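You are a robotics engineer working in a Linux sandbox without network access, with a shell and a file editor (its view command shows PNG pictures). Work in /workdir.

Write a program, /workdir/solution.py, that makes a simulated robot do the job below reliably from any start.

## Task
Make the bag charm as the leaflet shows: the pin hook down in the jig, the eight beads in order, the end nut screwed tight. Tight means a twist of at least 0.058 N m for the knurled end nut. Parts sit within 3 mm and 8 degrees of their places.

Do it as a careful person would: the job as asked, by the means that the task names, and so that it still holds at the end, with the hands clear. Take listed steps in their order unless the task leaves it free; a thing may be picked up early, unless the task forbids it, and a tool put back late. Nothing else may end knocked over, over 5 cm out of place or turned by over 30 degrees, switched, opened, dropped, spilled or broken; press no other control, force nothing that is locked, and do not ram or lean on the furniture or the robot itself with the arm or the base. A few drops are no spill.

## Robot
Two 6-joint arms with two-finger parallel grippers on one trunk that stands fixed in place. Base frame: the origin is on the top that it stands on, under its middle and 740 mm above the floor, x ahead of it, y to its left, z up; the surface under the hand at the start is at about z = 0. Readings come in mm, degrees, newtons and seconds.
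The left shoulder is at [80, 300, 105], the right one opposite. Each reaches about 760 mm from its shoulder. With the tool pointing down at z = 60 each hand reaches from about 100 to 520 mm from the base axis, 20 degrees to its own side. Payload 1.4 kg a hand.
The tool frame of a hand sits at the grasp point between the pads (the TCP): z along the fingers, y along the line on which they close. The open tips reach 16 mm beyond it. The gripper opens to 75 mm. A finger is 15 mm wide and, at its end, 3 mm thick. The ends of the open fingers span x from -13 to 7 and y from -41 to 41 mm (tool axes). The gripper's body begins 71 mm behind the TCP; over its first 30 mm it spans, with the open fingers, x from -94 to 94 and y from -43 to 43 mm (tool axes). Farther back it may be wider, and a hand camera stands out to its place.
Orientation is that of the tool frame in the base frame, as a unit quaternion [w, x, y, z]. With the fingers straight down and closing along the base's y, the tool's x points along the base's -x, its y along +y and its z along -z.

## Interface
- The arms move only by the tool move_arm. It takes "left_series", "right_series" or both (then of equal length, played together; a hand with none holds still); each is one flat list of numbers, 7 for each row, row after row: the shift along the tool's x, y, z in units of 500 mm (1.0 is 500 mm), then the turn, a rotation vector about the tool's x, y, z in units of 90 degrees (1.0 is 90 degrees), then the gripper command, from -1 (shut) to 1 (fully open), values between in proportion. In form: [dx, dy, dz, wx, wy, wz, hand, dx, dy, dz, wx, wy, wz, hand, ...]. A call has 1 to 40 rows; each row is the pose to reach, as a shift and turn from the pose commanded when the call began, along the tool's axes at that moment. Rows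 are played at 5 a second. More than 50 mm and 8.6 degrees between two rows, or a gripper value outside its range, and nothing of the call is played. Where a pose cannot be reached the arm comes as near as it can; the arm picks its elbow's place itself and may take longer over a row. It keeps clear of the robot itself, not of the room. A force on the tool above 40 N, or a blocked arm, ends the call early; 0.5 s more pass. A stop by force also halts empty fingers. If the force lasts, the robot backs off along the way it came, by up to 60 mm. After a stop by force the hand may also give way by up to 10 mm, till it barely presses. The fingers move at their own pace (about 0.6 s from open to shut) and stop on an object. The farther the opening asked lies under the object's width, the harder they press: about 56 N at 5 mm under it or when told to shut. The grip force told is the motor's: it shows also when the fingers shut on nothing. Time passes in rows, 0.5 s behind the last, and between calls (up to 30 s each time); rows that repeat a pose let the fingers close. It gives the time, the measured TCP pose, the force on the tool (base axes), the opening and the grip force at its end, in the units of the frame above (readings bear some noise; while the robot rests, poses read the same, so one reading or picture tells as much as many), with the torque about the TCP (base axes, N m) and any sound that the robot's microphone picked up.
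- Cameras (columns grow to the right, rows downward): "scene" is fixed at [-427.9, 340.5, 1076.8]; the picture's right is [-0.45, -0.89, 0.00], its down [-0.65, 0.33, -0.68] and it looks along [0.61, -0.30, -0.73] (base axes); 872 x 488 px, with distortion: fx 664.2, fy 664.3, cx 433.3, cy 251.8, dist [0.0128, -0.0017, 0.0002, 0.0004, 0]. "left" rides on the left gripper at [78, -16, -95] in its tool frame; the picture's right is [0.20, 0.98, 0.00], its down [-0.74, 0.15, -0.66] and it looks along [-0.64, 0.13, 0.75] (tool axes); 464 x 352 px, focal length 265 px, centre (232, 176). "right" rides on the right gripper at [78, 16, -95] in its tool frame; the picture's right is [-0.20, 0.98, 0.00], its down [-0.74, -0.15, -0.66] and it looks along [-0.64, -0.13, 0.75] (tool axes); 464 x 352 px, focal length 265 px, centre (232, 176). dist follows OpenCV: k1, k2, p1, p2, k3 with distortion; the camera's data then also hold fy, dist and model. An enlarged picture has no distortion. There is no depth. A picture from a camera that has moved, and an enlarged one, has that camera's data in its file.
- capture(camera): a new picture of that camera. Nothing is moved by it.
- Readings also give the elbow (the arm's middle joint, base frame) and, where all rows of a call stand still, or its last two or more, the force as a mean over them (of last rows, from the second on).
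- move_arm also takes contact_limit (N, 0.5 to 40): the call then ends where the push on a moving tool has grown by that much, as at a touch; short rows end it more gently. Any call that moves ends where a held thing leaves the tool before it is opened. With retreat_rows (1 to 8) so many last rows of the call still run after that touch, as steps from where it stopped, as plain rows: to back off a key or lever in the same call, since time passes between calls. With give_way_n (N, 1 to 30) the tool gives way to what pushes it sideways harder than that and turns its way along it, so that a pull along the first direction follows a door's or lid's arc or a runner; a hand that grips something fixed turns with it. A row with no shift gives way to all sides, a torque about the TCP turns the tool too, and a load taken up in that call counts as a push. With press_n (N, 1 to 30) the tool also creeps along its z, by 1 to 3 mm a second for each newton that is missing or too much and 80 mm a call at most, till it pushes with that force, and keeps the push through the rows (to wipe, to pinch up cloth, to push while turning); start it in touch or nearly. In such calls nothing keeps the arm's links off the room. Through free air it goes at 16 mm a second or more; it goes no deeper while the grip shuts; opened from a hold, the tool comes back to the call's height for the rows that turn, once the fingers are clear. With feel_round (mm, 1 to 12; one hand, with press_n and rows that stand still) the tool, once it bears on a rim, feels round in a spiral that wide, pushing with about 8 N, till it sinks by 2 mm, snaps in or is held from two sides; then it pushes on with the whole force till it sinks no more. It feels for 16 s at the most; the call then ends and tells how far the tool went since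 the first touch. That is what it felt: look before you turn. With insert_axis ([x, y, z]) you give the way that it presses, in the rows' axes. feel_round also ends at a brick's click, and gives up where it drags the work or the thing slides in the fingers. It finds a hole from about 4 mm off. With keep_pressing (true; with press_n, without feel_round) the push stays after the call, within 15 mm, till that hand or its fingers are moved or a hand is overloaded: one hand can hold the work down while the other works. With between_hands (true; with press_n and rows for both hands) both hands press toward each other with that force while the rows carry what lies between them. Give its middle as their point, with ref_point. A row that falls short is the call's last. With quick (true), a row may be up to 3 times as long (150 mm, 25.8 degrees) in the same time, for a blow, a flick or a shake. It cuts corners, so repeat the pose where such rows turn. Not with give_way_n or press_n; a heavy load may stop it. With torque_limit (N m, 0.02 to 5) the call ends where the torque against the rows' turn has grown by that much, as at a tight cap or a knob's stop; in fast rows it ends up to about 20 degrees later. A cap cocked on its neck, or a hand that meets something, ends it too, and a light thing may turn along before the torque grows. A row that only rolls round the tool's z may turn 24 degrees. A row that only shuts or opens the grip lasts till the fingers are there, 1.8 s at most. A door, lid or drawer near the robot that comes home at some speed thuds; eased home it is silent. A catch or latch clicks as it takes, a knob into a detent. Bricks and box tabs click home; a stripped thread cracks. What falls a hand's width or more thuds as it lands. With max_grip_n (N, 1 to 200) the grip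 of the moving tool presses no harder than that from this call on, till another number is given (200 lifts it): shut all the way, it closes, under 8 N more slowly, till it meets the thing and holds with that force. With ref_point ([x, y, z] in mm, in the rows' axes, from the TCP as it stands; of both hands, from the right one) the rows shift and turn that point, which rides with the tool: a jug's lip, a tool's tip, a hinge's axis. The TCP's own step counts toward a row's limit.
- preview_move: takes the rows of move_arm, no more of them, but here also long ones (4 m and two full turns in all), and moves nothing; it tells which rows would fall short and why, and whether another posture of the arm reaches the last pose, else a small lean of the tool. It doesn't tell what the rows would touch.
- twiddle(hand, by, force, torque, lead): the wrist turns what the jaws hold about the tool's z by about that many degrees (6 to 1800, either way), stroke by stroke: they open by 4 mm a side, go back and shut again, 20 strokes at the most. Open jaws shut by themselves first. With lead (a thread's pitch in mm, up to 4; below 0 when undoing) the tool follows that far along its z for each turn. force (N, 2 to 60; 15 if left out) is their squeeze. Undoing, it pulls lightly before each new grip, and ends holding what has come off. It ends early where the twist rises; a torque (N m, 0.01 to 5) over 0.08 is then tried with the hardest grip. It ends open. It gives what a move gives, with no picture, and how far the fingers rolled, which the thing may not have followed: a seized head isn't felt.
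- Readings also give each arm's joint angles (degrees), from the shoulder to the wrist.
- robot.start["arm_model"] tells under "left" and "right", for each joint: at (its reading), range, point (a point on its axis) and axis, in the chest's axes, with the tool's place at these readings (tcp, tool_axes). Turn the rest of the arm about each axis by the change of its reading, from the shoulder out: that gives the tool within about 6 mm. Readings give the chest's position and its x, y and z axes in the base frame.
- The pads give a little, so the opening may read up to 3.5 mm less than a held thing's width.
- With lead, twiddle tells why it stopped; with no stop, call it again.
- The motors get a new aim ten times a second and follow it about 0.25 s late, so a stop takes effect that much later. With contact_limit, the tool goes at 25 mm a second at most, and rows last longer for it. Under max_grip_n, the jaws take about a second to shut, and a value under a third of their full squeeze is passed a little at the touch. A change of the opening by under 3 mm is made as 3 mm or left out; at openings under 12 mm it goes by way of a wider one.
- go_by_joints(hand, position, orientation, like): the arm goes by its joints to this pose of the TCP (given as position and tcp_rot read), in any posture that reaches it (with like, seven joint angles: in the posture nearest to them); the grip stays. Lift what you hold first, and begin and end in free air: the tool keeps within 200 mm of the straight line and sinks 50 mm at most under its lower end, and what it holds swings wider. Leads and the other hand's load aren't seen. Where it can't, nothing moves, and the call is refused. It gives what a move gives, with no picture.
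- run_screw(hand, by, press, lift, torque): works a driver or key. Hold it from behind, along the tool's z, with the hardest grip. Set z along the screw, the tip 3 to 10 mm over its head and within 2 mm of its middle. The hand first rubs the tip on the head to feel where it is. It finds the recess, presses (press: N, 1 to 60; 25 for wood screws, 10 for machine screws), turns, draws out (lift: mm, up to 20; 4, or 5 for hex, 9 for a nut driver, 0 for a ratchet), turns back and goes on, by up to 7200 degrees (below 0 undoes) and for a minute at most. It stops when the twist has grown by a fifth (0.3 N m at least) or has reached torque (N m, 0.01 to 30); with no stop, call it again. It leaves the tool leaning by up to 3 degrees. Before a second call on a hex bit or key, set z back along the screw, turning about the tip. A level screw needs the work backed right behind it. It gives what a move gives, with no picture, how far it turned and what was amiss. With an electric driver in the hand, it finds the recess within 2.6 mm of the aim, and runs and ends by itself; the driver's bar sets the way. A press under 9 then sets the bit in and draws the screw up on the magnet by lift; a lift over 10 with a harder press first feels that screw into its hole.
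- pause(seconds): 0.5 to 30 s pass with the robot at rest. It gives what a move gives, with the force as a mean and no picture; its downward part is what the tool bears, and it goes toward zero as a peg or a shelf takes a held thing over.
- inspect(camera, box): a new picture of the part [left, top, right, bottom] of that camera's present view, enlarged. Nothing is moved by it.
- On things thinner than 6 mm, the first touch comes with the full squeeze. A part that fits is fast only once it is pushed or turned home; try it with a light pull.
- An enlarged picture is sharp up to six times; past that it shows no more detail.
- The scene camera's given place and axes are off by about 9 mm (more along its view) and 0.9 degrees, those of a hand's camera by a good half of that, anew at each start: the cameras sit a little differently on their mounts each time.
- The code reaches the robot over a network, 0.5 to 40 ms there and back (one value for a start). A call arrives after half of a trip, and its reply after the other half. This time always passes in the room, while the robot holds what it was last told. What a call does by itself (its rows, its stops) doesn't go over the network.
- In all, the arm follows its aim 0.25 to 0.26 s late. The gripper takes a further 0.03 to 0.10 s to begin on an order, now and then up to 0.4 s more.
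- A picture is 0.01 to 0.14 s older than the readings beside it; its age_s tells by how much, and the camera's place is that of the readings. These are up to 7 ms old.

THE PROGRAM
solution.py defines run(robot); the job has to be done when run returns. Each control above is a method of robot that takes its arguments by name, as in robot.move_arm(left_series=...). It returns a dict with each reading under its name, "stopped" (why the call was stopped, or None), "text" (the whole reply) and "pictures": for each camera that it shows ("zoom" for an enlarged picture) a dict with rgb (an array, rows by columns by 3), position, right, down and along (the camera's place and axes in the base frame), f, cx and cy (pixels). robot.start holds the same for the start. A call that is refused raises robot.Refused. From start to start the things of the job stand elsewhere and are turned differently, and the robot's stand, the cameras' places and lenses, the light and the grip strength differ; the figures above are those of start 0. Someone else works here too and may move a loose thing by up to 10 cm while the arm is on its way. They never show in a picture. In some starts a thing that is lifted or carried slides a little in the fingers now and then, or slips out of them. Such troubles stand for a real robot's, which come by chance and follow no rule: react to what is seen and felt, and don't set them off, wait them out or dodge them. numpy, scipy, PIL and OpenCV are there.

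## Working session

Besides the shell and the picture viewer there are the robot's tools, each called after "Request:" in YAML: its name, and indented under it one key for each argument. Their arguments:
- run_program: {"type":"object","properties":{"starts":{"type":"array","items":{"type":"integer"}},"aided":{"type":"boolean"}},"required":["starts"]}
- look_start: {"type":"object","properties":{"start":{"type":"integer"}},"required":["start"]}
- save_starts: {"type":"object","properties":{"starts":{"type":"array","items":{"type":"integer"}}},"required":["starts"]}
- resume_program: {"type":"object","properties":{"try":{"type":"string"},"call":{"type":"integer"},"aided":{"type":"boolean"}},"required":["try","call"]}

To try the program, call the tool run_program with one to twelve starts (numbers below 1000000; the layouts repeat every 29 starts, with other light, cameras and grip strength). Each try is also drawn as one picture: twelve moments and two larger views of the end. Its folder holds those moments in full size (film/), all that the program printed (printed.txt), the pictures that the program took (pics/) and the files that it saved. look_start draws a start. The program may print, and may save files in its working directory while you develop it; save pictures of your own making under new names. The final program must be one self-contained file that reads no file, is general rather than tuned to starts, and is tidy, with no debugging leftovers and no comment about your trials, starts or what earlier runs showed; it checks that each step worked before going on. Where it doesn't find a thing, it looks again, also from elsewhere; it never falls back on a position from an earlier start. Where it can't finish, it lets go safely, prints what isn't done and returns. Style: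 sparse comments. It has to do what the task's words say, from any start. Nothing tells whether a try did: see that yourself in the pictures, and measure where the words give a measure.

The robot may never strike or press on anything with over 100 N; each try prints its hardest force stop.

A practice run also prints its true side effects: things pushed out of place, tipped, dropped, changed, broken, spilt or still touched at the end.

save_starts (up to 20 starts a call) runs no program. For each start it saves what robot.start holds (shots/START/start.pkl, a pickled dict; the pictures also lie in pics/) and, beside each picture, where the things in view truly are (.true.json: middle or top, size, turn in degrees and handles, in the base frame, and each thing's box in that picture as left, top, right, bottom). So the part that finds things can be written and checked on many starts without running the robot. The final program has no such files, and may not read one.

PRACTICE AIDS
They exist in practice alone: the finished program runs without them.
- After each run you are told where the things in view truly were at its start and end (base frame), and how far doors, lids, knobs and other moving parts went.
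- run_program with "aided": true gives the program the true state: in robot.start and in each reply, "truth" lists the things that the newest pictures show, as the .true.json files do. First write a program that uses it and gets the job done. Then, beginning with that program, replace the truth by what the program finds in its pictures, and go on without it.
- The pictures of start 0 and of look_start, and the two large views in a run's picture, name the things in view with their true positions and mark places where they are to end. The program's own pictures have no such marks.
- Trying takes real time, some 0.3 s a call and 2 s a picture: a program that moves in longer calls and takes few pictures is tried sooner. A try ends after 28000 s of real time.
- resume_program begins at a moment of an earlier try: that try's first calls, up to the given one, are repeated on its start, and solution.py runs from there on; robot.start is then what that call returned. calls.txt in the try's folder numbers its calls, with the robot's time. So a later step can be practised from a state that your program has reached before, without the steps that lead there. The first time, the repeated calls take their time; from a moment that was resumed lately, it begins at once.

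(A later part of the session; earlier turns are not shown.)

```bash
cd /workdir && ls && wc -l src/*.py && cat build.sh
```

```text
__pycache__
build.sh
pics
runs
shots
solution.py
src
start0
tile.py
tmp
   153 src/arm.py
   125 src/calib.py
    82 src/dev.py
    37 src/devlib.py
    48 src/exp1.py
    23 src/exp2.py
    37 src/exp3.py
    24 src/exp4.py
    26 src/exp5.py
    24 src/exp6.py
   240 src/find.py
   201 src/job.py
   146 src/kin.py
    91 src/kin0.py
   157 src/plan.py
   235 src/scene.py
   277 src/shapes.py
   126 src/survey.py
   269 src/vision.py
    82 src/world.py
  2403 total
#!/bin/bash
# build.sh out extra...
out=$1; shift
cat $(for m in kin world arm vision shapes calib scene survey find plan job; do [ -f src/$m.py ] && echo src/$m.py; done) "$@" > $out
```

```bash
cd /workdir && ls runs | tail -8 && for s in 2 27 9; do echo "== $s"; cat runs/011_start$s/out.txt | cut -c1-220; done; tail -20 tmp/top.txt
```

```text
010_start26
010_start3
010_start4
010_start5
010_start8
011_start2
011_start27
011_start9
== 2
   2 c1  park(left) -> None
   4 c2  park(right) -> None
  60 c74  park(left) -> None
 104 c133  park(right) -> None
 137 c133 jig [281.58  51.24   0.01] 89.90127703390748 rest [ 419.06 -162.43   -0.  ] [('teal', array([406., 126.,  10.])), ('teal', array([336.,  -9.,  10.])), ('purple', array([287., 171.,  18.])), ('orange', array([18
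 179 c149  hunt(nut [29] None 3) -> nut@[325.4 -71.9  17.6] z[-0.  0.  1.]
 179 c149 checkpoint survey
 186 c152  examine_pin([ 419.06 -162.43   21.5 ] [ 0.04  1.   -0.  ]) -> True
 192 c152  plan(pin@[423.  -99.7  21.5] z[-0.02 -1.    0.  ]) -> grasp(right hp[28.   0.  29.6] axis[-0.82  0.   -0.57] open19)
 198 c154   refit(pin@[423.  -99.7  21.5] z[-0.02 -1.    0.  ] (v128)) -> None
 200 c157       go right [ 422.7 -148.4   41.7] err [0.2 0.1 0.5] F [0.8, 0.7, -0.3] open 18.9
 201 c158   refit(pin@[422.5 -99.9  21.2] z[-0.02 -1.    0.  ] (v128,v129)) -> None
 202 c159       go right [ 420.4 -138.6   28.5] err [-0.4  0.2  0.4] F [2.9, -0.4, -0.9] open 18.9
 207 c161  take(grasp(right hp[28.   0.  29.6] axis[-0.82  0.   -0.57] open19)) -> None
 212 c162  carry(grasp(right hp[27.7  0.3 29.8] axis[-0.82  0.   -0.57] open19)) -> (arr,[281.58  51.24  33.51])
 215 c165       go right [280.4  42.7 106.1] err [ 0.8  0.3 -0.3] F [-0.3, -1.2, -0.3] open 2.4
 216 c166    anchored_view(right [281.58  51.24  51.51] 36 ([281.58  51.24  33.51],arr)) -> v130
 220 c168    anchored_view(left [281.58  51.24  51.51] 36 ([281.58  51.24  33.51],arr)) -> v131
 220 c168   measure(grasp(right hp[27.7  0.3 29.8] axis[-0.82  0.   -0.57] open19) [281.58  51.24  51.51] 36 (,([281.58  51.24  33.51],arr))) -> ([283.07  48.65  65.51],arr)
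 221 c169       go right [279.7  45.7 106.5] err [-0.3  0.4  0.4] F [-2.1, -2.1, -1.3] open 2.4
 222 c170    anchored_view(right [281.58  51.24  51.51] 36 ([281.58  51.24  33.51],arr)) -> v132
 222 c171    anchored_view(left [281.58  51.24  51.51] 36 ([281.58  51.24  33.51],arr)) -> v133
 222 c171   measure(grasp(right hp[29.6 -0.9 27.8] axis[-0.82 -0.01 -0.58] open19) [281.58  51.24  51.51] 36 (,([281.58  51.24  33.51],arr))) -> ([280.06  52.67  66.86],arr)
 224 c172       go right [281.4  44.7 106.4] err [ 0.2  0.1 -0. ] F [-1.5, -1.4, -2.2] open 2.4
 224 c173    anchored_view(right [281.58  51.24  51.51] 36 ([281.58  51.24  33.51],arr)) -> v134
 224 c174    anchored_view(left [281.58  51.24  51.51] 36 ([281.58  51.24  33.51],arr)) -> v135
 224 c174   measure(grasp(right hp[29.   0.4 28.5] axis[-0.82 -0.   -0.58] open19) [281.58  51.24  51.51] 36 (,([281.58  51.24  33.51],arr))) -> ([281.63  51.49  65.82],arr)
 224 c174  align(grasp(right hp[27.7  0.3 29.8] axis[-0.82  0.   -0.57] open19) [281.58  51.24  66.31] arr [281.58  51.24  51.51] 36 (,([281.58  51.24  33.51],arr))) -> None
 227 c175       go right [281.6  45.2  84.2] err [-0.7  0.5  2.6] F [0.1, 0.7, 2.5] open 2.2
 228 c176   anchored_view(right [281.58  51.24  43.51] 36 ([281.58  51.24  33.51],arr)) -> v136
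 228 c177   anchored_view(left [281.58  51.24  43.51] 36 ([281.58  51.24  33.51],arr)) -> v137
 228 c177  measure(grasp(right hp[29.5  0.6 28.7] axis[-0.81 -0.   -0.58] open19) [281.58  51.24  43.51] 36 (,([281.58  51.24  33.51],arr))) -> ([281.92  51.33  47.49],arr)
 230 c178       go right [280.1  45.3  72.2] err [-0.4  1.4  1.5] F [1.6, 0.0, 3.8] open 2.2
 231 c179   anchored_view(right [281.58  51.24  43.51] 36 ([281.58  51.24  33.51],arr)) -> v138
 231 c180   anchored_view(left [281.58  51.24  43.51] 36 ([281.58  51.24  33.51],arr)) -> v139
 231 c180  measure(grasp(right hp[29.  -0.5 27.1] axis[-0.83 -0.   -0.56] open19) [281.58  51.24  43.51] 36 (,([281.58  51.24  33.51],arr))) -> ([281.11  51.95  34.29],arr)
 233 c182  release(grasp(right hp[29.  -0.5 27.1] axis[-0.83 -0.   -0.56] open19) ([281.58  51.24  33.51],arr)) -> None
 233 c182 checkpoint pin
 236 c184  examine(gold@[ 160.4 -129.7    4.5] z[0. 0. 1.]) -> True
 238 c184  plan(gold@[ 161.5 -129.1    4.5] z[0. 0. 1.]) -> grasp(right hp[ 1.4  0.  14.8] axis[-0.5   0.   -0.87] open34)
 241 c186   refit(gold@[ 161.5 -129.1    4.5] z[0. 0. 1.] (v141)) -> None
 242 c188       go right [ 147. -129.   31.] err [-0.2  0.4 -0.3] F [1.2, -1.2, -1.1] open 35.2
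 243 c189   refit(gold@[ 160.7 -128.7    4.5] z[ 0. -0.  1.] (v141,v142)) -> None
 244 c192       go right [ 151.3 -128.4   20.2] err [ 0.8 -0.2  0.8] F [0.8, 2.0, 0.7] open 35.2
 248 c194  take(grasp(right hp[ 1.4  0.  14.8] axis[-0.5   0.   -0.87] open34)) -> None
 251 c195  carry(grasp(right hp[ 2.5  0.1 15.1] axis[-0.5   0.   -0.87] open34)) -> (arr,[281.57  51.24  91.01])
 254 c197       go right [279.   46.5 210.9] err [ 0.4 -0.2  0.3] F [-1.2, -1.6, -1.1] open 16.5
 254 c198    anchored_view(right [281.57  51.24 184.01] 30 ([281.57  51.24 180.01],arr)) -> v143
 255 c199    anchored_view(left [281.57  51.24 184.01] 30 ([281.57  51.24 180.01],arr)) -> v144
 257 c201    anchored_view(left [281.57  51.24 184.01] 30 ([281.57  51.24 180.01],arr)) -> v145
 257 c201   measure(grasp(right hp[ 2.5  0.1 15.1] axis[-0.5   0.   -0.87] open34) [281.57  51.24 184.01] 30 (,([281.57  51.24 180.01],arr))) -> ([285.23  53.05 195.15],arr)
 260 c204       go right [275.7  44.6 212.5] err [-0.3  0.1  1.1] F [-0.8, -3.0, -2.6] open 16.5
 261 c205    anchored_view(right [281.57  51.24 184.01] 30 ([281.57  51.24 180.01],arr)) -> v146
 261 c206    anchored_view(left [281.57  51.24 184.01] 30 ([281.57  51.24 180.01],arr)) -> v147
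 261 c206   measure(grasp(right hp[ 0.4 -1.8 18.2] axis[-0.5   0.   -0.87] open34) [281.57  51.24 184.01] 30 (,([281.57  51.24 180.01],arr))) -> ([282.04  51.39 197.99],arr)
 261 c206  align(grasp(right hp[ 2.5  0.1 15.1] axis[-0.5   0.   -0.87] open34) [281.57  51.24 196.51] arr [281.57  51.24 184.01] 30 (,([281.57  51.24 180.01],arr))) -> None
 263 c208       go right [275.1  44.4 205.2] err [-0.4 -0.2  0. ] F [-0.4, -1.0, -0.9] open 16.5
 264 c209    anchored_view(right [281.57  51.24 184.01] 30 ([281.57  51.24 180.01],arr)) -> v148
 264 c210    anchored_view(left [281.57  51.24 184.01] 30 ([281.57  51.24 180.01],arr)) -> v149
 264 c210   measure(grasp(right hp[-0.1 -2.3 18.2] axis[-0.5   0.01 -0.87] open34) [281.57  51.24 184.01] 30 (,([281.57  51.24 180.01],arr))) -> ([280.67  51.02 189.12],arr)
 264 c210  align(grasp(right hp[-0.1 -2.3 18.2] axis[-0.5   0.01 -0.87] open34) [281.57  51.24 189.51] arr [281.57  51.24 184.01] 30 (,([281.57  51.24 180.01],arr))) -> None
 266 c211       go right [275.6  44.5 194.1] err [0.2 0.7 0.9] F [3.4, 5.0, 2.7] open 16.5
 270 c212       go right [275.6  44.5 107.1] err [-0.9 -0.4  1.3] F [-0.2, 0.4, 1.5] open 16.5
 273 c214  release(grasp(right hp[ 0.3 -1.9 18.4] axis[-0.5   0.01 -0.87] open34) ([281.58  51.24  41.01],arr)) -> None
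 273 c214 checkpoint bead0
 276 c216  examine(teal@[405.5 125.9  10. ] z[0. 0. 1.]) -> True
 278 c216  plan(teal@[402.9 125.5  10. ] z[0. 0. 1.]) -> grasp(right hp[-0.5  0.  11. ] axis[-0.57  0.   -0.82] open33)
 281 c217   park(left [1.04 0.71 1.15 0.82 0.47 0.72]) -> None
 284 c219   refit(teal@[402.9 125.5  10. ] z[0. 0. 1.] (v151)) -> None
 287 c222       go right [390.7 123.3  31. ] err [0.5 0.4 0.8] F [0.6, 0.4, 1.6] open 33.4
 287 c223   refit(teal@[405.7 126.3  10. ] z[-0. -0.  1.] (v151,v152)) -> None
 288 c224       go right [397.7 125.   19.4] err [ 0.  -0.4  0.1] F [-3.7, -6.9, -1.2] open 33.4
 292 c226  take(grasp(right hp[-0.5  0.  11. ] axis[-0.57  0.   -0.82] open33)) -> None
 294 c227  carry(grasp(right hp[-0.4  0.4 11.1] axis[-0.57 -0.   -0.82] open33)) -> (arr,[281.57  51.24  93.51])
 298 c230       go right [277.5  45.8 210.9] err [0.8 0.6 0.6] F [0.3, -1.2, -1.6] open 16.3
 298 c231    anchored_view(right [281.57  51.24 184.01] 30 ([281.57  51.24 180.01],arr)) -> v153
 303 c233    anchored_view(left [281.57  51.24 184.01] 30 ([281.57  51.24 180.01],arr)) -> v154
 303 c233   measure(grasp(right hp[-0.4  0.4 11.1] axis[-0.57 -0.   -0.82] open33) [281.57  51.24 184.01] 30 (,([281.57  51.24 180.01],arr))) -> ([284.02  51.29 204.05],arr)
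 306 c236       go right [275.8  46.3 209.3] err [0.9 1.5 1.9] F [-0.8, -2.0, -1.6] open 16.3
 306 c237    anchored_view(right [281.57  51.24 184.01] 30 ([281.57  51.24 180.01],arr)) -> v155
 307 c238    anchored_view(left [281.57  51.24 184.01] 30 ([281.57  51.24 180.01],arr)) -> v156
 307 c238   measure(grasp(right hp[-1.8 -1.2 10.3] axis[-0.58  0.   -0.81] open33) [281.57  51.24 184.01] 30 (,([281.57  51.24 180.01],arr))) -> ([283.08  52.46 203.64],arr)
 309 c241       go right [275.3  46.7 209.7] err [ 0.4 -0.2  0.3] F [-1.9, -1.2, -1.8] open 16.3
 310 c242    anchored_view(right [281.57  51.24 184.01] 30 ([281.57  51.24 180.01],arr)) -> v157
 310 c243    anchored_view(left [281.57  51.24 184.01] 30 ([281.57  51.24 180.01],arr)) -> v158
 310 c243   measure(grasp(right hp[-1.8 -1.8 10.6] axis[-0.57  0.01 -0.82] open33) [281.57  51.24 184.01] 30 (,([281.57  51.24 180.01],arr))) -> ([281.23  51.42 202.05],arr)
 310 c243  align(grasp(right hp[-0.4  0.4 11.1] axis[-0.57 -0.   -0.82] open33) [281.57  51.24 202.01] arr [281.57  51.24 184.01] 30 (,([281.57  51.24 180.01],arr))) -> None
 313 c246       go right [276.1  46.4 203. ] err [-1.1 -0.7 -0.8] F [0.9, 1.7, 2.0] open 16.3
 314 c247    anchored_view(right [281.57  51.24 184.01] 30 ([281.57  51.24 180.01],arr)) -> v159
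 314 c248    anchored_view(left [281.57  51.24 184.01] 30 ([281.57  51.24 180.01],arr)) -> v160
 314 c248   measure(grasp(right hp[-1.4 -1.  10.7] axis[-0.57  0.   -0.82] open33) [281.57  51.24 184.01] 30 (,([281.57  51.24 180.01],arr))) -> ([282.22  49.64 194.26],arr)
 315 c249       go right [274.4  47.2 202.9] err [-0.3  0.5 -0.3] F [1.8, 3.9, 2.8] open 16.3
 316 c250    anchored_view(right [281.57  51.24 184.01] 30 ([281.57  51.24 180.01],arr)) -> v161
 316 c251    anchored_view(left [281.57  51.24 184.01] 30 ([281.57  51.24 180.01],arr)) -> v162
 316 c251   measure(grasp(right hp[-1.9 -2.8 10.9] axis[-0.57  0.01 -0.82] open33) [281.57  51.24 184.01] 30 (,([281.57  51.24 180.01],arr))) -> ([281.15  51.28 194.32],arr)
 316 c251  align(grasp(right hp[-1.4 -1.  10.7] axis[-0.57  0.   -0.82] open33) [281.57  51.24 195.01] arr [281.57  51.24 184.01] 30 (,([281.57  51.24 180.01],arr))) -> None
 319 c252       go right [274.5  47.6 186.4] err [-0.5 -0.5 -1.4] F [-2.1, -2.7, -2.9] open 16.3
 323 c253       go right [274.5  47.6 101.9] err [-0.1  1.3  2.5] F [-1.0, -0.6, 0.1] open 16.3
 325 c255  release(grasp(right hp[-1.4 -3.  11.1] axis[-0.57  0.01 -0.82] open33) ([281.57  51.24  55.51],arr)) -> None
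 325 c255 checkpoint bead1
 328 c257  examine(white@[374.5 -10.    8.9] z[0. 0. 1.]) -> True
 331 c257  plan(white@[374.1 -10.1   9. ] z[0. 0. 1.]) -> grasp(right hp[-0.5  0.  11. ] axis[-0.57  0.   -0.82] open36)
 334 c259   refit(white@[374.1 -10.1   9. ] z[0. 0. 1.] (v164)) -> None
 336 c262       go right [379.8 -24.7  30. ] err [ 0.7 -0.2 -0.1] F [-4.4, -1.3, -0.6] open 36.5
 336 c263   refit(white@[375.  -10.2   9. ] z[-0. -0.  1.] (v164,v165)) TROUBLE the white part is not where it was
 336 c263  take(grasp(right hp[-0.5  0.  11. ] axis[-0.57  0.   -0.82] open36)) TROUBLE the white part is not where it was
 336 c263 Traceback (most recent call last):
  File "solution.py", line 2112, in run
    kind=KINDS[name]; thread(b,kind,top+kind.height/2); top+=kind.height; checkpoint(b,'bead%d'%n)
                      ~~~~~~^^^^^^^^^^^^^^^^^^^^^^^^^^
  File "solution.py", line 2005, in thread
    grasp, R, last = over_tip(bench, kind, seat + 2)
                     ~~~~~~~~^^^^^^^^^^^^^^^^^^^^^^^
  File "solution.py", line 1995, in over_tip
    grasp = fetch(bench, kind, goal)
  File "solution.py", line 1965, in fetch
    take(bench, grasp)
    ~~~~^^^^^^^^^^^^^^
  File "solution.py", line 2080, in traced
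    try: r = fn(*a, **k); say(pad + head, '->', brief(r)); return r
             ~~^^^^^^^^^
  File "solution.py", line 1844, in take
    refit(bench, part, views)
    ~~~~~^^^^^^^^^^^^^^^^^^^^
  File "solution.py", line 2080, in traced
    try: r = fn(*a, **k); say(pad + head, '->', brief(r)); return r
             ~~^^^^^^^^^
  File "solution.py", line 1829, in refit
    raise Trouble(f"the {kind.name} part is not where it was")
<run_path>.Trouble: the white part is not where it was

 336 c263 rss 349.948 cpu 63.457093096
== 27
   2 c1  park(left) -> None
   4 c2  park(right) -> None
  61 c74  park(left) -> None
 105 c133  park(right) -> None
 142 c133 jig [282.26   1.66   0.01] 90.0916270650227 rest [ 410.86 -100.58   -0.01] [('teal', array([494., 160.,  10.])), ('teal', array([423.,  42.,  10.])), ('purple', array([358.,  17.,   8.])), ('orange', array([487
 225 c180  hunt(gold [29] None 3) -> gold@[ 199.6 -196.7    4.5] z[0. 0. 1.]
 231 c182  hunt(nut [29] None 3) -> nut@[354.8 -36.8   7.6] z[0. 0. 1.]
 231 c182 checkpoint survey
 237 c185  examine_pin([ 410.86 -100.58   21.49] [0.14 0.99 0.  ]) -> True
 242 c185  plan(pin@[422.3 -36.   21.5] z[-0.17 -0.99  0.  ]) -> grasp(right hp[54.8  0.  41.5] axis[-0.87  0.   -0.5 ] open19)
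 247 c187   refit(pin@[422.3 -36.   21.5] z[-0.17 -0.99  0.  ] (v159)) -> None
 249 c190       go right [ 411.  -110.1   42.7] err [ 0.5 -0.6 -0.3] F [-1.6, -0.6, 0.1] open 19.4
 249 c191   refit(pin@[422.5 -35.2  21.5] z[-0.17 -0.99 -0.  ] (v159,v160)) -> None
 251 c194       go right [ 411.4 -102.9   28.9] err [-0.5 -0.1 -0.3] F [-0.9, -0.3, -0.4] open 19.4
 255 c196  take(grasp(right hp[54.8  0.  41.5] axis[-0.87  0.   -0.5 ] open19)) -> None
 261 c197  carry(grasp(right hp[55.1  0.6 41.3] axis[-0.87 -0.   -0.5 ] open19)) -> (arr,[282.26   1.66  33.51])
 264 c200       go right [277.3  -4.9 134.7] err [ 0.2  0.1 -0.4] F [0.2, 1.4, 0.5] open 2.3
 265 c201    anchored_view(right [282.26   1.66  51.51] 36 ([282.26   1.66  33.51],arr)) -> None
 270 c203    anchored_view(left [282.26   1.66  51.51] 36 ([282.26   1.66  33.51],arr)) -> v162
 274 c205    anchored_view(left [282.26   1.66  51.51] 36 ([282.26   1.66  33.51],arr)) -> v163
 275 c205   measure(grasp(right hp[55.1  0.6 41.3] axis[-0.87 -0.   -0.5 ] open19) [282.26   1.66  51.51] 36 (,([282.26   1.66  33.51],arr))) -> ([283.59   0.69  68.46],arr)
 276 c207       go right [277.6  -4.2 132.3] err [ 0.2 -0.   0.1] F [-2.7, -3.7, -2.1] open 2.3
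 277 c208    anchored_view(right [282.26   1.66  51.51] 36 ([282.26   1.66  33.51],arr)) -> None
 277 c209    anchored_view(left [282.26   1.66  51.51] 36 ([282.26   1.66  33.51],arr)) -> v165
 281 c211    anchored_view(left [282.26   1.66  51.51] 36 ([282.26   1.66  33.51],arr)) -> v166
 281 c211   measure(grasp(right hp[53.  -0.8 40. ] axis[-0.86  0.02 -0.51] open19) [282.26   1.66  51.51] 36 (,([282.26   1.66  33.51],arr))) -> ([283.06   1.17  65.83],arr)
 281 c211  align(grasp(right hp[55.1  0.6 41.3] axis[-0.87 -0.   -0.5 ] open19) [282.26   1.66  66.31] arr [282.26   1.66  51.51] 36 (,([282.26   1.66  33.51],arr))) -> None
 283 c212    STRAYED right 19.3 mm 4.2 deg rows 7 [ 54.02 -14.07 137.99  -4.12   5.2    0.61] [ 54.1  -13.64 138.26  -0.6    5.31   0.93] time: 186.4 | left_position: [305.7, 99.6, 104.1] | left_tcp_rot: [0.196, 0.766, 0
< truncated lines 171-258 >
...tion: [212.1, 100.0, 88.2] | left_tcp_rot: [0.183, 0.776, 0.535, -0.28] 
 246 c176    STRAYED right 7.6 mm 3.0 deg rows 2 [68.02 -6.11 91.7  62.16 -3.47 -3.36] [68.64 -2.21 87.5  64.97 -2.04 -1.7 ] time: 178.9 | left_position: [212.1, 100.0, 88.2] | left_tcp_rot: [0.183, 0.776, 0.535, -0.28] 
 246 c176       go right [179.1  -9.  210.3] err [-0.1 -0.2  0.5] F [-0.5, -1.4, -1.4] open 17.4
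 247 c177    anchored_view(right [181.58  -2.17 184.  ] 30 ([181.58  -2.17 180.  ],arr)) -> v117
 250 c179    anchored_view(left [181.58  -2.17 184.  ] 30 ([181.58  -2.17 180.  ],arr)) -> v118
 250 c179   measure(grasp(right hp[ 0.5 -0.2 15.5] axis[-0.49  0.   -0.87] open34) [181.58  -2.17 184.  ] 30 (,([181.58  -2.17 180.  ],arr))) -> ([180.    -4.35 197.5 ],arr)
 251 c180    STRAYED right 7.8 mm 2.9 deg rows 3 [ 67.91 -13.28 101.1   52.09  -3.28  -3.21] [68.8  -9.54 97.23 54.63 -1.5  -1.69] time: 182.8 | left_position: [107.9, 137.5, 245.1] | left_tcp_rot: [0.295, 0.486, 0.81, -
 251 c180       go right [179.9  -8.6 209. ] err [ 0.3 -0.3 -0.2] F [1.2, 1.0, 2.5] open 17.4
 252 c181    anchored_view(right [181.58  -2.17 184.  ] 30 ([181.58  -2.17 180.  ],arr)) -> v119
 252 c182    anchored_view(left [181.58  -2.17 184.  ] 30 ([181.58  -2.17 180.  ],arr)) -> v120
 252 c182   measure(grasp(right hp[ 2.3  0.5 14. ] axis[-0.6  -0.01 -0.8 ] open34) [181.58  -2.17 184.  ] 30 (,([181.58  -2.17 180.  ],arr))) -> ([180.97  -2.33 196.73],arr)
 252 c182  align(grasp(right hp[ 0.5 -0.2 15.5] axis[-0.49  0.   -0.87] open34) [181.58  -2.17 196.5 ] arr [181.58  -2.17 184.  ] 30 (,([181.58  -2.17 180.  ],arr))) -> None
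 254 c183    STRAYED right 7.7 mm 3.0 deg rows 2 [ 67.8  -14.89 104.83  48.61  -3.42  -3.08] [ 68.56 -10.96 100.6   51.53  -1.83  -1.74] time: 184.0 | left_position: [107.9, 137.5, 245.1] | left_tcp_rot: [0.295, 0.486, 0
 255 c184    STRAYED right 7.5 mm 3.0 deg rows 2 [ 67.67 -14.77 104.68  48.75  -3.56  -3.16] [ 68.42 -10.75 100.15  51.96  -2.04  -1.92] time: 184.9 | left_position: [107.9, 137.5, 245.1] | left_tcp_rot: [0.295, 0.486, 0
 255 c185    STRAYED right 7.2 mm 3.4 deg rows 2 [ 67.68 -14.73 104.31  48.99  -3.82  -3.56] [ 68.4  -10.66  99.86  52.26  -2.11  -2.02] time: 185.8 | left_position: [107.9, 137.5, 245.1] | left_tcp_rot: [0.295, 0.486, 0
 255 c185       go right [180.8  -8.9 201.4] err [-0.3  0.5  0.9] F [-1.2, -2.0, -3.6] open 17.4
 256 c186    anchored_view(right [181.58  -2.17 184.  ] 30 ([181.58  -2.17 180.  ],arr)) -> v121
 258 c188    anchored_view(left [181.58  -2.17 184.  ] 30 ([181.58  -2.17 180.  ],arr)) -> v122
 258 c188   measure(grasp(right hp[ 2.1  1.4 13.5] axis[-0.62 -0.   -0.79] open34) [181.58  -2.17 184.  ] 30 (,([181.58  -2.17 180.  ],arr))) -> ([181.96  -1.44 190.77],arr)
 258 c188  align(grasp(right hp[ 2.1  1.4 13.5] axis[-0.62 -0.   -0.79] open34) [181.58  -2.17 189.5 ] arr [181.58  -2.17 184.  ] 30 (,([181.58  -2.17 180.  ],arr))) -> None
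 260 c189    STRAYED right 7.2 mm 3.1 deg rows 6 [ 67.78 -14.94 107.11  47.03  -3.69  -3.49] [ 68.56 -11.17 103.12  49.8   -1.89  -1.98] time: 189.3 | left_position: [113.6, 71.1, 212.4] | left_tcp_rot: [0.407, 0.329, 0.
 260 c189       go right [180.1  -9.1 189.6] err [ 0.  -0.   0.1] F [0.7, 1.9, 2.3] open 17.4
 265 c190    STRAYED right 3.7 mm 3.1 deg rows 16 [ 68.3  -14.79 126.91  26.69  -3.29  -3.18] [ 68.89 -11.91 123.74  29.57  -1.63  -1.81] time: 193.1 | left_position: [113.6, 71.1, 212.4] | left_tcp_rot: [0.407, 0.329, 0
 265 c190       go right [180.1  -9.1 102.6] err [0.7 3.7 0.6] F [0.1, 0.5, 1.6] open 17.4
 266 c191    STRAYED right 3.4 mm 3.0 deg rows 2 [ 68.21 -14.67 126.89  26.67  -3.38  -3.14] [ 68.89 -11.91 123.74  29.57  -1.63  -1.81] time: 194.2 | left_position: [113.6, 71.1, 212.3] | left_tcp_rot: [0.407, 0.329, 0.
 267 c192    STRAYED right 4.0 mm 3.1 deg rows 5 [ 67.71 -21.2  124.62  35.39  -3.65  -3.53] [ 68.55 -18.07 121.08  38.4   -1.83  -2.09] time: 195.7 | left_position: [113.6, 71.1, 212.3] | left_tcp_rot: [0.407, 0.329, 0.
 267 c192  release(grasp(right hp[ 1.6  0.8 13.5] axis[-0.62 -0.   -0.79] open34) ([181.58  -2.17  41.  ],arr)) -> None
 267 c192 checkpoint bead0
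 269 c193    STRAYED right 5.8 mm 3.3 deg rows 13 [ 40.51  33.91  71.72  59.6   -5.05 -10.93] [40.63 36.02 69.06 62.52 -3.12 -9.73] time: 199.0 | left_position: [113.6, 71.1, 212.3] | left_tcp_rot: [0.407, 0.329, 0.845, 
 270 c194  examine(teal@[420.1  -0.4  10.3] z[0. 0. 1.]) -> True
 271 c194  plan(teal@[419.9   1.4  10. ] z[-0. -0.  1.]) -> grasp(right hp[-0.5  0.  11. ] axis[-0.5   0.   -0.87] open33)
 275 c195    STRAYED right 6.4 mm 3.4 deg rows 12 [49.43 33.08 74.67 57.82 25.67 69.75] [49.5  35.61 71.32 61.8  27.57 71.46] time: 204.6 | left_position: [113.6, 71.0, 212.3] | left_tcp_rot: [0.407, 0.329, 0.845, -0.113
 275 c196   refit(teal@[419.9   1.4  10. ] z[-0. -0.  1.] (v124)) -> None
 276 c197    STRAYED right 9.2 mm 3.5 deg rows 5 [47.47 37.74 74.75 55.01 27.26 69.65] [47.33 39.88 72.13 58.71 29.15 70.78] time: 206.2 | left_position: [113.6, 71.0, 212.3] | left_tcp_rot: [0.407, 0.329, 0.845, -0.113]
 277 c198    STRAYED right 8.1 mm 3.2 deg rows 2 [47.28 37.56 75.51 54.65 27.56 68.88] [47.14 39.39 73.1  58.27 29.15 70.11] time: 207.1 | left_position: [113.6, 71.0, 212.3] | left_tcp_rot: [0.407, 0.329, 0.845, -0.113]
 278 c199    STRAYED right 7.9 mm 3.0 deg rows 2 [47.25 37.51 75.24 55.01 27.31 69.  ] [47.13 39.09 73.25 58.25 28.82 70.2 ] time: 208.0 | left_position: [113.6, 71.0, 212.2] | left_tcp_rot: [0.407, 0.329, 0.845, -0.113]
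 278 c199       go right [408.    6.3  32.3] err [ 0.4 -0.2  0. ] F [-1.3, -0.4, -0.7] open 31.8
 278 c200   refit(teal@[420.2   0.6  10. ] z[-0. -0.  1.] (v124,v125)) -> None
 279 c201    STRAYED right 8.4 mm 3.1 deg rows 2 [46.85 37.86 77.12 52.16 27.26 68.6 ] [46.65 39.57 74.9  55.64 28.68 69.61] time: 209.0 | left_position: [113.6, 71.0, 212.2] | left_tcp_rot: [0.407, 0.329, 0.845, -0.113]
 279 c201       go right [411.9   4.6  21.8] err [-0.1  0.4  0.2] F [4.7, 5.5, -0.3] open 31.8
 281 c202    STRAYED right 9.4 mm 3.3 deg rows 2 [46.87 37.76 77.11 52.03 27.24 68.67] [46.65 39.57 74.9  55.64 28.68 69.61] time: 210.8 | left_position: [113.6, 71.0, 212.2] | left_tcp_rot: [0.407, 0.329, 0.845, -0.113]
 282 c203    STRAYED right 6.7 mm 3.2 deg rows 6 [46.61 35.88 68.92 62.12 27.14 68.32] [46.57 38.26 65.65 66.16 28.67 69.53] time: 212.5 | left_position: [113.6, 71.0, 212.2] | left_tcp_rot: [0.407, 0.329, 0.845, -0.113]
 282 c203  take(grasp(right hp[-0.5  0.  11. ] axis[-0.5   0.   -0.87] open33)) -> None
 287 c204    STRAYED right 9.3 mm 3.1 deg rows 16 [67.57 -9.74 91.79 62.21 -3.89 -3.03] [68.38 -5.3  86.88 65.3  -2.28 -1.4 ] time: 216.3 | left_position: [113.6, 71.0, 212.2] | left_tcp_rot: [0.407, 0.329, 0.845, -0.113
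 287 c204  carry(grasp(right hp[-0.6 -0.3 11.3] axis[-0.5   0.   -0.86] open33)) -> (arr,[181.58  -2.17  93.5 ])
 288 c205    STRAYED right 8.0 mm 3.3 deg rows 3 [68.13 -6.34 91.79 61.35 -3.41 -2.84] [68.87 -2.12 87.18 64.49 -1.61 -1.24] time: 217.6 | left_position: [113.6, 71.0, 212.2] | left_tcp_rot: [0.407, 0.329, 0.845, -0.113]
 289 c206    STRAYED right 7.3 mm 3.1 deg rows 2 [68.34 -6.35 92.   61.37 -2.73 -2.68] [68.89 -2.39 87.67 64.36 -1.35 -1.23] time: 218.5 | left_position: [113.6, 71.0, 212.2] | left_tcp_rot: [0.407, 0.329, 0.845, -0.113]
 289 c206       go right [179.3  -8.  211.5] err [ 0.2  0.6 -0. ] F [0.4, 0.5, 0.7] open 16.3
 289 c207    anchored_view(right [181.58  -2.17 184.  ] 30 ([181.58  -2.17 180.  ],arr)) -> v126
 290 c208    anchored_view(left [181.58  -2.17 184.  ] 30 ([181.58  -2.17 180.  ],arr)) -> v127
 290 c208   measure(grasp(right hp[-0.6 -0.3 11.3] axis[-0.5   0.   -0.86] open33) [181.58  -2.17 184.  ] 30 (,([181.58  -2.17 180.  ],arr))) -> ([182.7    2.3  199.86],arr)
 291 c209    STRAYED right 7.1 mm 2.8 deg rows 2 [67.57 -7.29 92.46 61.72 -3.86 -2.67] [68.2  -3.52 88.34 64.52 -2.49 -1.42] time: 219.6 | left_position: [113.6, 71.0, 212.2] | left_tcp_rot: [0.407, 0.329, 0.845, -0.113]
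 291 c209       go right [178.6 -11.9 213.5] err [ 0.2  0.1 -0.3] F [0.0, 2.8, 1.6] open 16.3
 291 c210    anchored_view(right [181.58  -2.17 184.  ] 30 ([181.58  -2.17 180.  ],arr)) -> v128
 292 c211    anchored_view(left [181.58  -2.17 184.  ] 30 ([181.58  -2.17 180.  ],arr)) -> v129
 292 c211   measure(grasp(right hp[-3.   0.1 15.1] axis[-0.51  0.01 -0.86] open33) [181.58  -2.17 184.  ] 30 (,([181.58  -2.17 180.  ],arr))) -> ([180.49  -1.79 201.2 ],arr)
 292 c211  align(grasp(right hp[-0.6 -0.3 11.3] axis[-0.5   0.   -0.86] open33) [181.58  -2.17 202.  ] arr [181.58  -2.17 184.  ] 30 (,([181.58  -2.17 180.  ],arr))) -> None
 293 c212    STRAYED right 7.5 mm 2.8 deg rows 2 [67.31 -7.79 94.5  60.22 -3.98 -2.83] [67.96 -3.87 90.13 63.15 -2.62 -1.62] time: 220.7 | left_position: [113.6, 71.0, 212.2] | left_tcp_rot: [0.407, 0.329, 0.845, -0.113]
 294 c213    STRAYED right 7.8 mm 2.9 deg rows 2 [67.22 -7.75 94.38 60.25 -4.03 -2.88] [67.97 -3.69 89.82 63.32 -2.65 -1.67] time: 221.7 | left_position: [113.6, 71.0, 212.2] | left_tcp_rot: [0.407, 0.329, 0.845, -0.113]
 294 c213       go right [179.9 -12.1 207. ] err [ 0.4 -0.4 -0.2] F [-1.9, -2.8, -3.1] open 16.3
 294 c214    anchored_view(right [181.58  -2.17 184.  ] 30 ([181.58  -2.17 180.  ],arr)) -> v130
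 294 c215    anchored_view(left [181.58  -2.17 184.  ] 30 ([181.58  -2.17 180.  ],arr)) -> v131
 294 c215   measure(grasp(right hp[-2.6  1.5 15.4] axis[-0.5   0.02 -0.86] open33) [181.58  -2.17 184.  ] 30 (,([181.58  -2.17 180.  ],arr))) -> ([181.8   -2.48 194.87],arr)
 294 c215  align(grasp(right hp[-2.6  1.5 15.4] axis[-0.5   0.02 -0.86] open33) [181.58  -2.17 195.  ] arr [181.58  -2.17 184.  ] 30 (,([181.58  -2.17 180.  ],arr))) -> None
 297 c216    STRAYED right 6.8 mm 3.1 deg rows 7 [67.64 -8.5  98.92 56.37 -3.9  -3.09] [68.21 -4.71 94.74 59.31 -2.36 -1.55] time: 223.8 | left_position: [113.6, 71.0, 212.2] | left_tcp_rot: [0.407, 0.329, 0.845, -0.113]
 297 c216       go right [180.1 -12.2 190. ] err [-0.7  1.3  0.4] F [1.8, 1.9, 0.9] open 16.3
 301 c217    STRAYED right 3.8 mm 3.2 deg rows 16 [ 67.81  -9.09 118.56  37.22  -3.61  -2.5 ] [ 68.28  -6.06 115.37  40.04  -2.08  -1.  ] time: 227.5 | left_position: [113.6, 71.0, 212.2] | left_tcp_rot: [0.407, 0.329, 0
 301 c217       go right [180.1 -12.2 105.5] err [0.8 3.4 1.2] F [-0.5, 0.2, 1.0] open 16.3
 302 c218    STRAYED right 3.8 mm 2.9 deg rows 2 [ 67.61  -8.93 118.45  37.43  -3.7   -2.52] [ 68.28  -6.06 115.37  40.04  -2.08  -1.  ] time: 228.7 | left_position: [113.6, 71.0, 212.2] | left_tcp_rot: [0.407, 0.329, 0.
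 303 c219    STRAYED right 4.4 mm 3.1 deg rows 5 [ 67.23 -13.96 115.12  45.62  -3.79  -2.87] [ 67.91 -10.7  111.46  48.61  -2.26  -1.33] time: 230.2 | left_position: [113.6, 71.0, 212.2] | left_tcp_rot: [0.407, 0.329, 0.
 303 c219  release(grasp(right hp[-2.6  1.7 15.4] axis[-0.5   0.01 -0.86] open33) ([181.58  -2.17  55.5 ],arr)) -> None
 303 c219 checkpoint bead1
 305 c221  examine(white@[117.2  46.    8.9] z[0. 0. 1.]) -> True
 307 c221  plan(white@[117.4  46.    9. ] z[ 0. -0.  1.]) -> grasp(right hp[-0.5  0.  11. ] axis[-0.5   0.   -0.87] open36)
 324 c222   park(left [ 1.39 -0.09  2.19  0.47 -0.12 -0.16]) -> None
 326 c223    STRAYED right 4.2 mm 3.2 deg rows 7 [ 79.51  -8.1  128.68  23.97  -7.31 -10.54] [ 79.55  -5.07 125.19  27.09  -6.63  -9.22] time: 249.1 | left_position: [153.8, 455.0, 186.3] | left_tcp_rot: [0.086, -0.48, 0
 326 c224   refit(white@[117.4  46.    9. ] z[ 0. -0.  1.] (v133)) -> None
 327 c225    STRAYED right 3.0 mm 3.2 deg rows 5 [ 80.38   1.57 125.86  19.92  -6.47  -8.82] [ 80.32   3.88 122.91  23.03  -5.66  -7.19] time: 250.7 | left_position: [153.8, 455.0, 186.3] | left_tcp_rot: [0.086, -0.48, 0
 327 c226    STRAYED right 2.1 mm 3.2 deg rows 2 [ 80.44   1.14 126.77  19.18  -5.86  -8.42] [ 80.29   3.35 123.71  22.55  -5.42  -6.86] time: 251.6 | left_position: [153.8, 455.0, 186.2] | left_tcp_rot: [0.086, -0.48, 0
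 328 c227    STRAYED right 2.0 mm 3.4 deg rows 2 [ 80.36   0.97 126.87  19.06  -6.35  -8.43] [ 80.22   3.25 123.59  22.81  -5.76  -6.94] time: 252.6 | left_position: [153.8, 455.0, 186.2] | left_tcp_rot: [0.086, -0.48, 0
 328 c227       go right [116.5  31.9  31.3] err [-0.4  0.4 -0.3] F [-0.7, -0.3, -1.0] open 36.5
 328 c228   refit(white@[116.5  45.3   9. ] z[-0.  0.  1.] (v133,v134)) TROUBLE the white part is not where it was
 328 c228  take(grasp(right hp[-0.5  0.  11. ] axis[-0.5   0.   -0.87] open36)) TROUBLE the white part is not where it was
 328 c228 Traceback (most recent call last):
  File "solution.py", line 2112, in run
    kind=KINDS[name]; thread(b,kind,top+kind.height/2); top+=kind.height; checkpoint(b,'bead%d'%n)
                      ~~~~~~^^^^^^^^^^^^^^^^^^^^^^^^^^
  File "solution.py", line 2005, in thread
    grasp, R, last = over_tip(bench, kind, seat + 2)
                     ~~~~~~~~^^^^^^^^^^^^^^^^^^^^^^^
  File "solution.py", line 1995, in over_tip
    grasp = fetch(bench, kind, goal)
  File "solution.py", line 1965, in fetch
    take(bench, grasp)
    ~~~~^^^^^^^^^^^^^^
  File "solution.py", line 2080, in traced
    try: r = fn(*a, **k); say(pad + head, '->', brief(r)); return r
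             ~~^^^^^^^^^
  File "solution.py", line 1844, in take
    refit(bench, part, views)
    ~~~~~^^^^^^^^^^^^^^^^^^^^
  File "solution.py", line 2080, in traced
    try: r = fn(*a, **k); say(pad + head, '->', brief(r)); return r
             ~~^^^^^^^^^
  File "solution.py", line 1829, in refit
    raise Trouble(f"the {kind.name} part is not where it was")
<run_path>.Trouble: the white part is not where it was

 328 c228 rss 314.932 cpu 60.698826944
 0.0  4188 sh -c while true; do date +%T; ps -eo pcpu,rss,args --sort=-rss | head -5 | cut -c1-100; 
 0.0  3972 ps -eo pcpu,rss,args --sort=-rss
02:00:02
%CPU   RSS COMMAND
 0.5 13352 /process_api --firecracker-init --addr 0.0.0.0:2024 --max-ws-buffer-size 32768 --block-lo
 0.0  4188 sh -c while true; do date +%T; ps -eo pcpu,rss,args --sort=-rss | head -5 | cut -c1-100; 
 0.0  3980 ps -eo pcpu,rss,args --sort=-rss
02:00:42
%CPU   RSS COMMAND
 0.5 13352 /process_api --firecracker-init --addr 0.0.0.0:2024 --max-ws-buffer-size 32768 --block-lo
 0.0  4188 sh -c while true; do date +%T; ps -eo pcpu,rss,args --sort=-rss | head -5 | cut -c1-100; 
 0.0  3976 ps -eo pcpu,rss,args --sort=-rss
02:01:22
%CPU   RSS COMMAND
 0.5 13352 /process_api --firecracker-init --addr 0.0.0.0:2024 --max-ws-buffer-size 32768 --block-lo
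 0.0  4188 sh -c while true; do date +%T; ps -eo pcpu,rss,args --sort=-rss | head -5 | cut -c1-100; 
 0.0  3976 ps -eo pcpu,rss,args --sort=-rss
```

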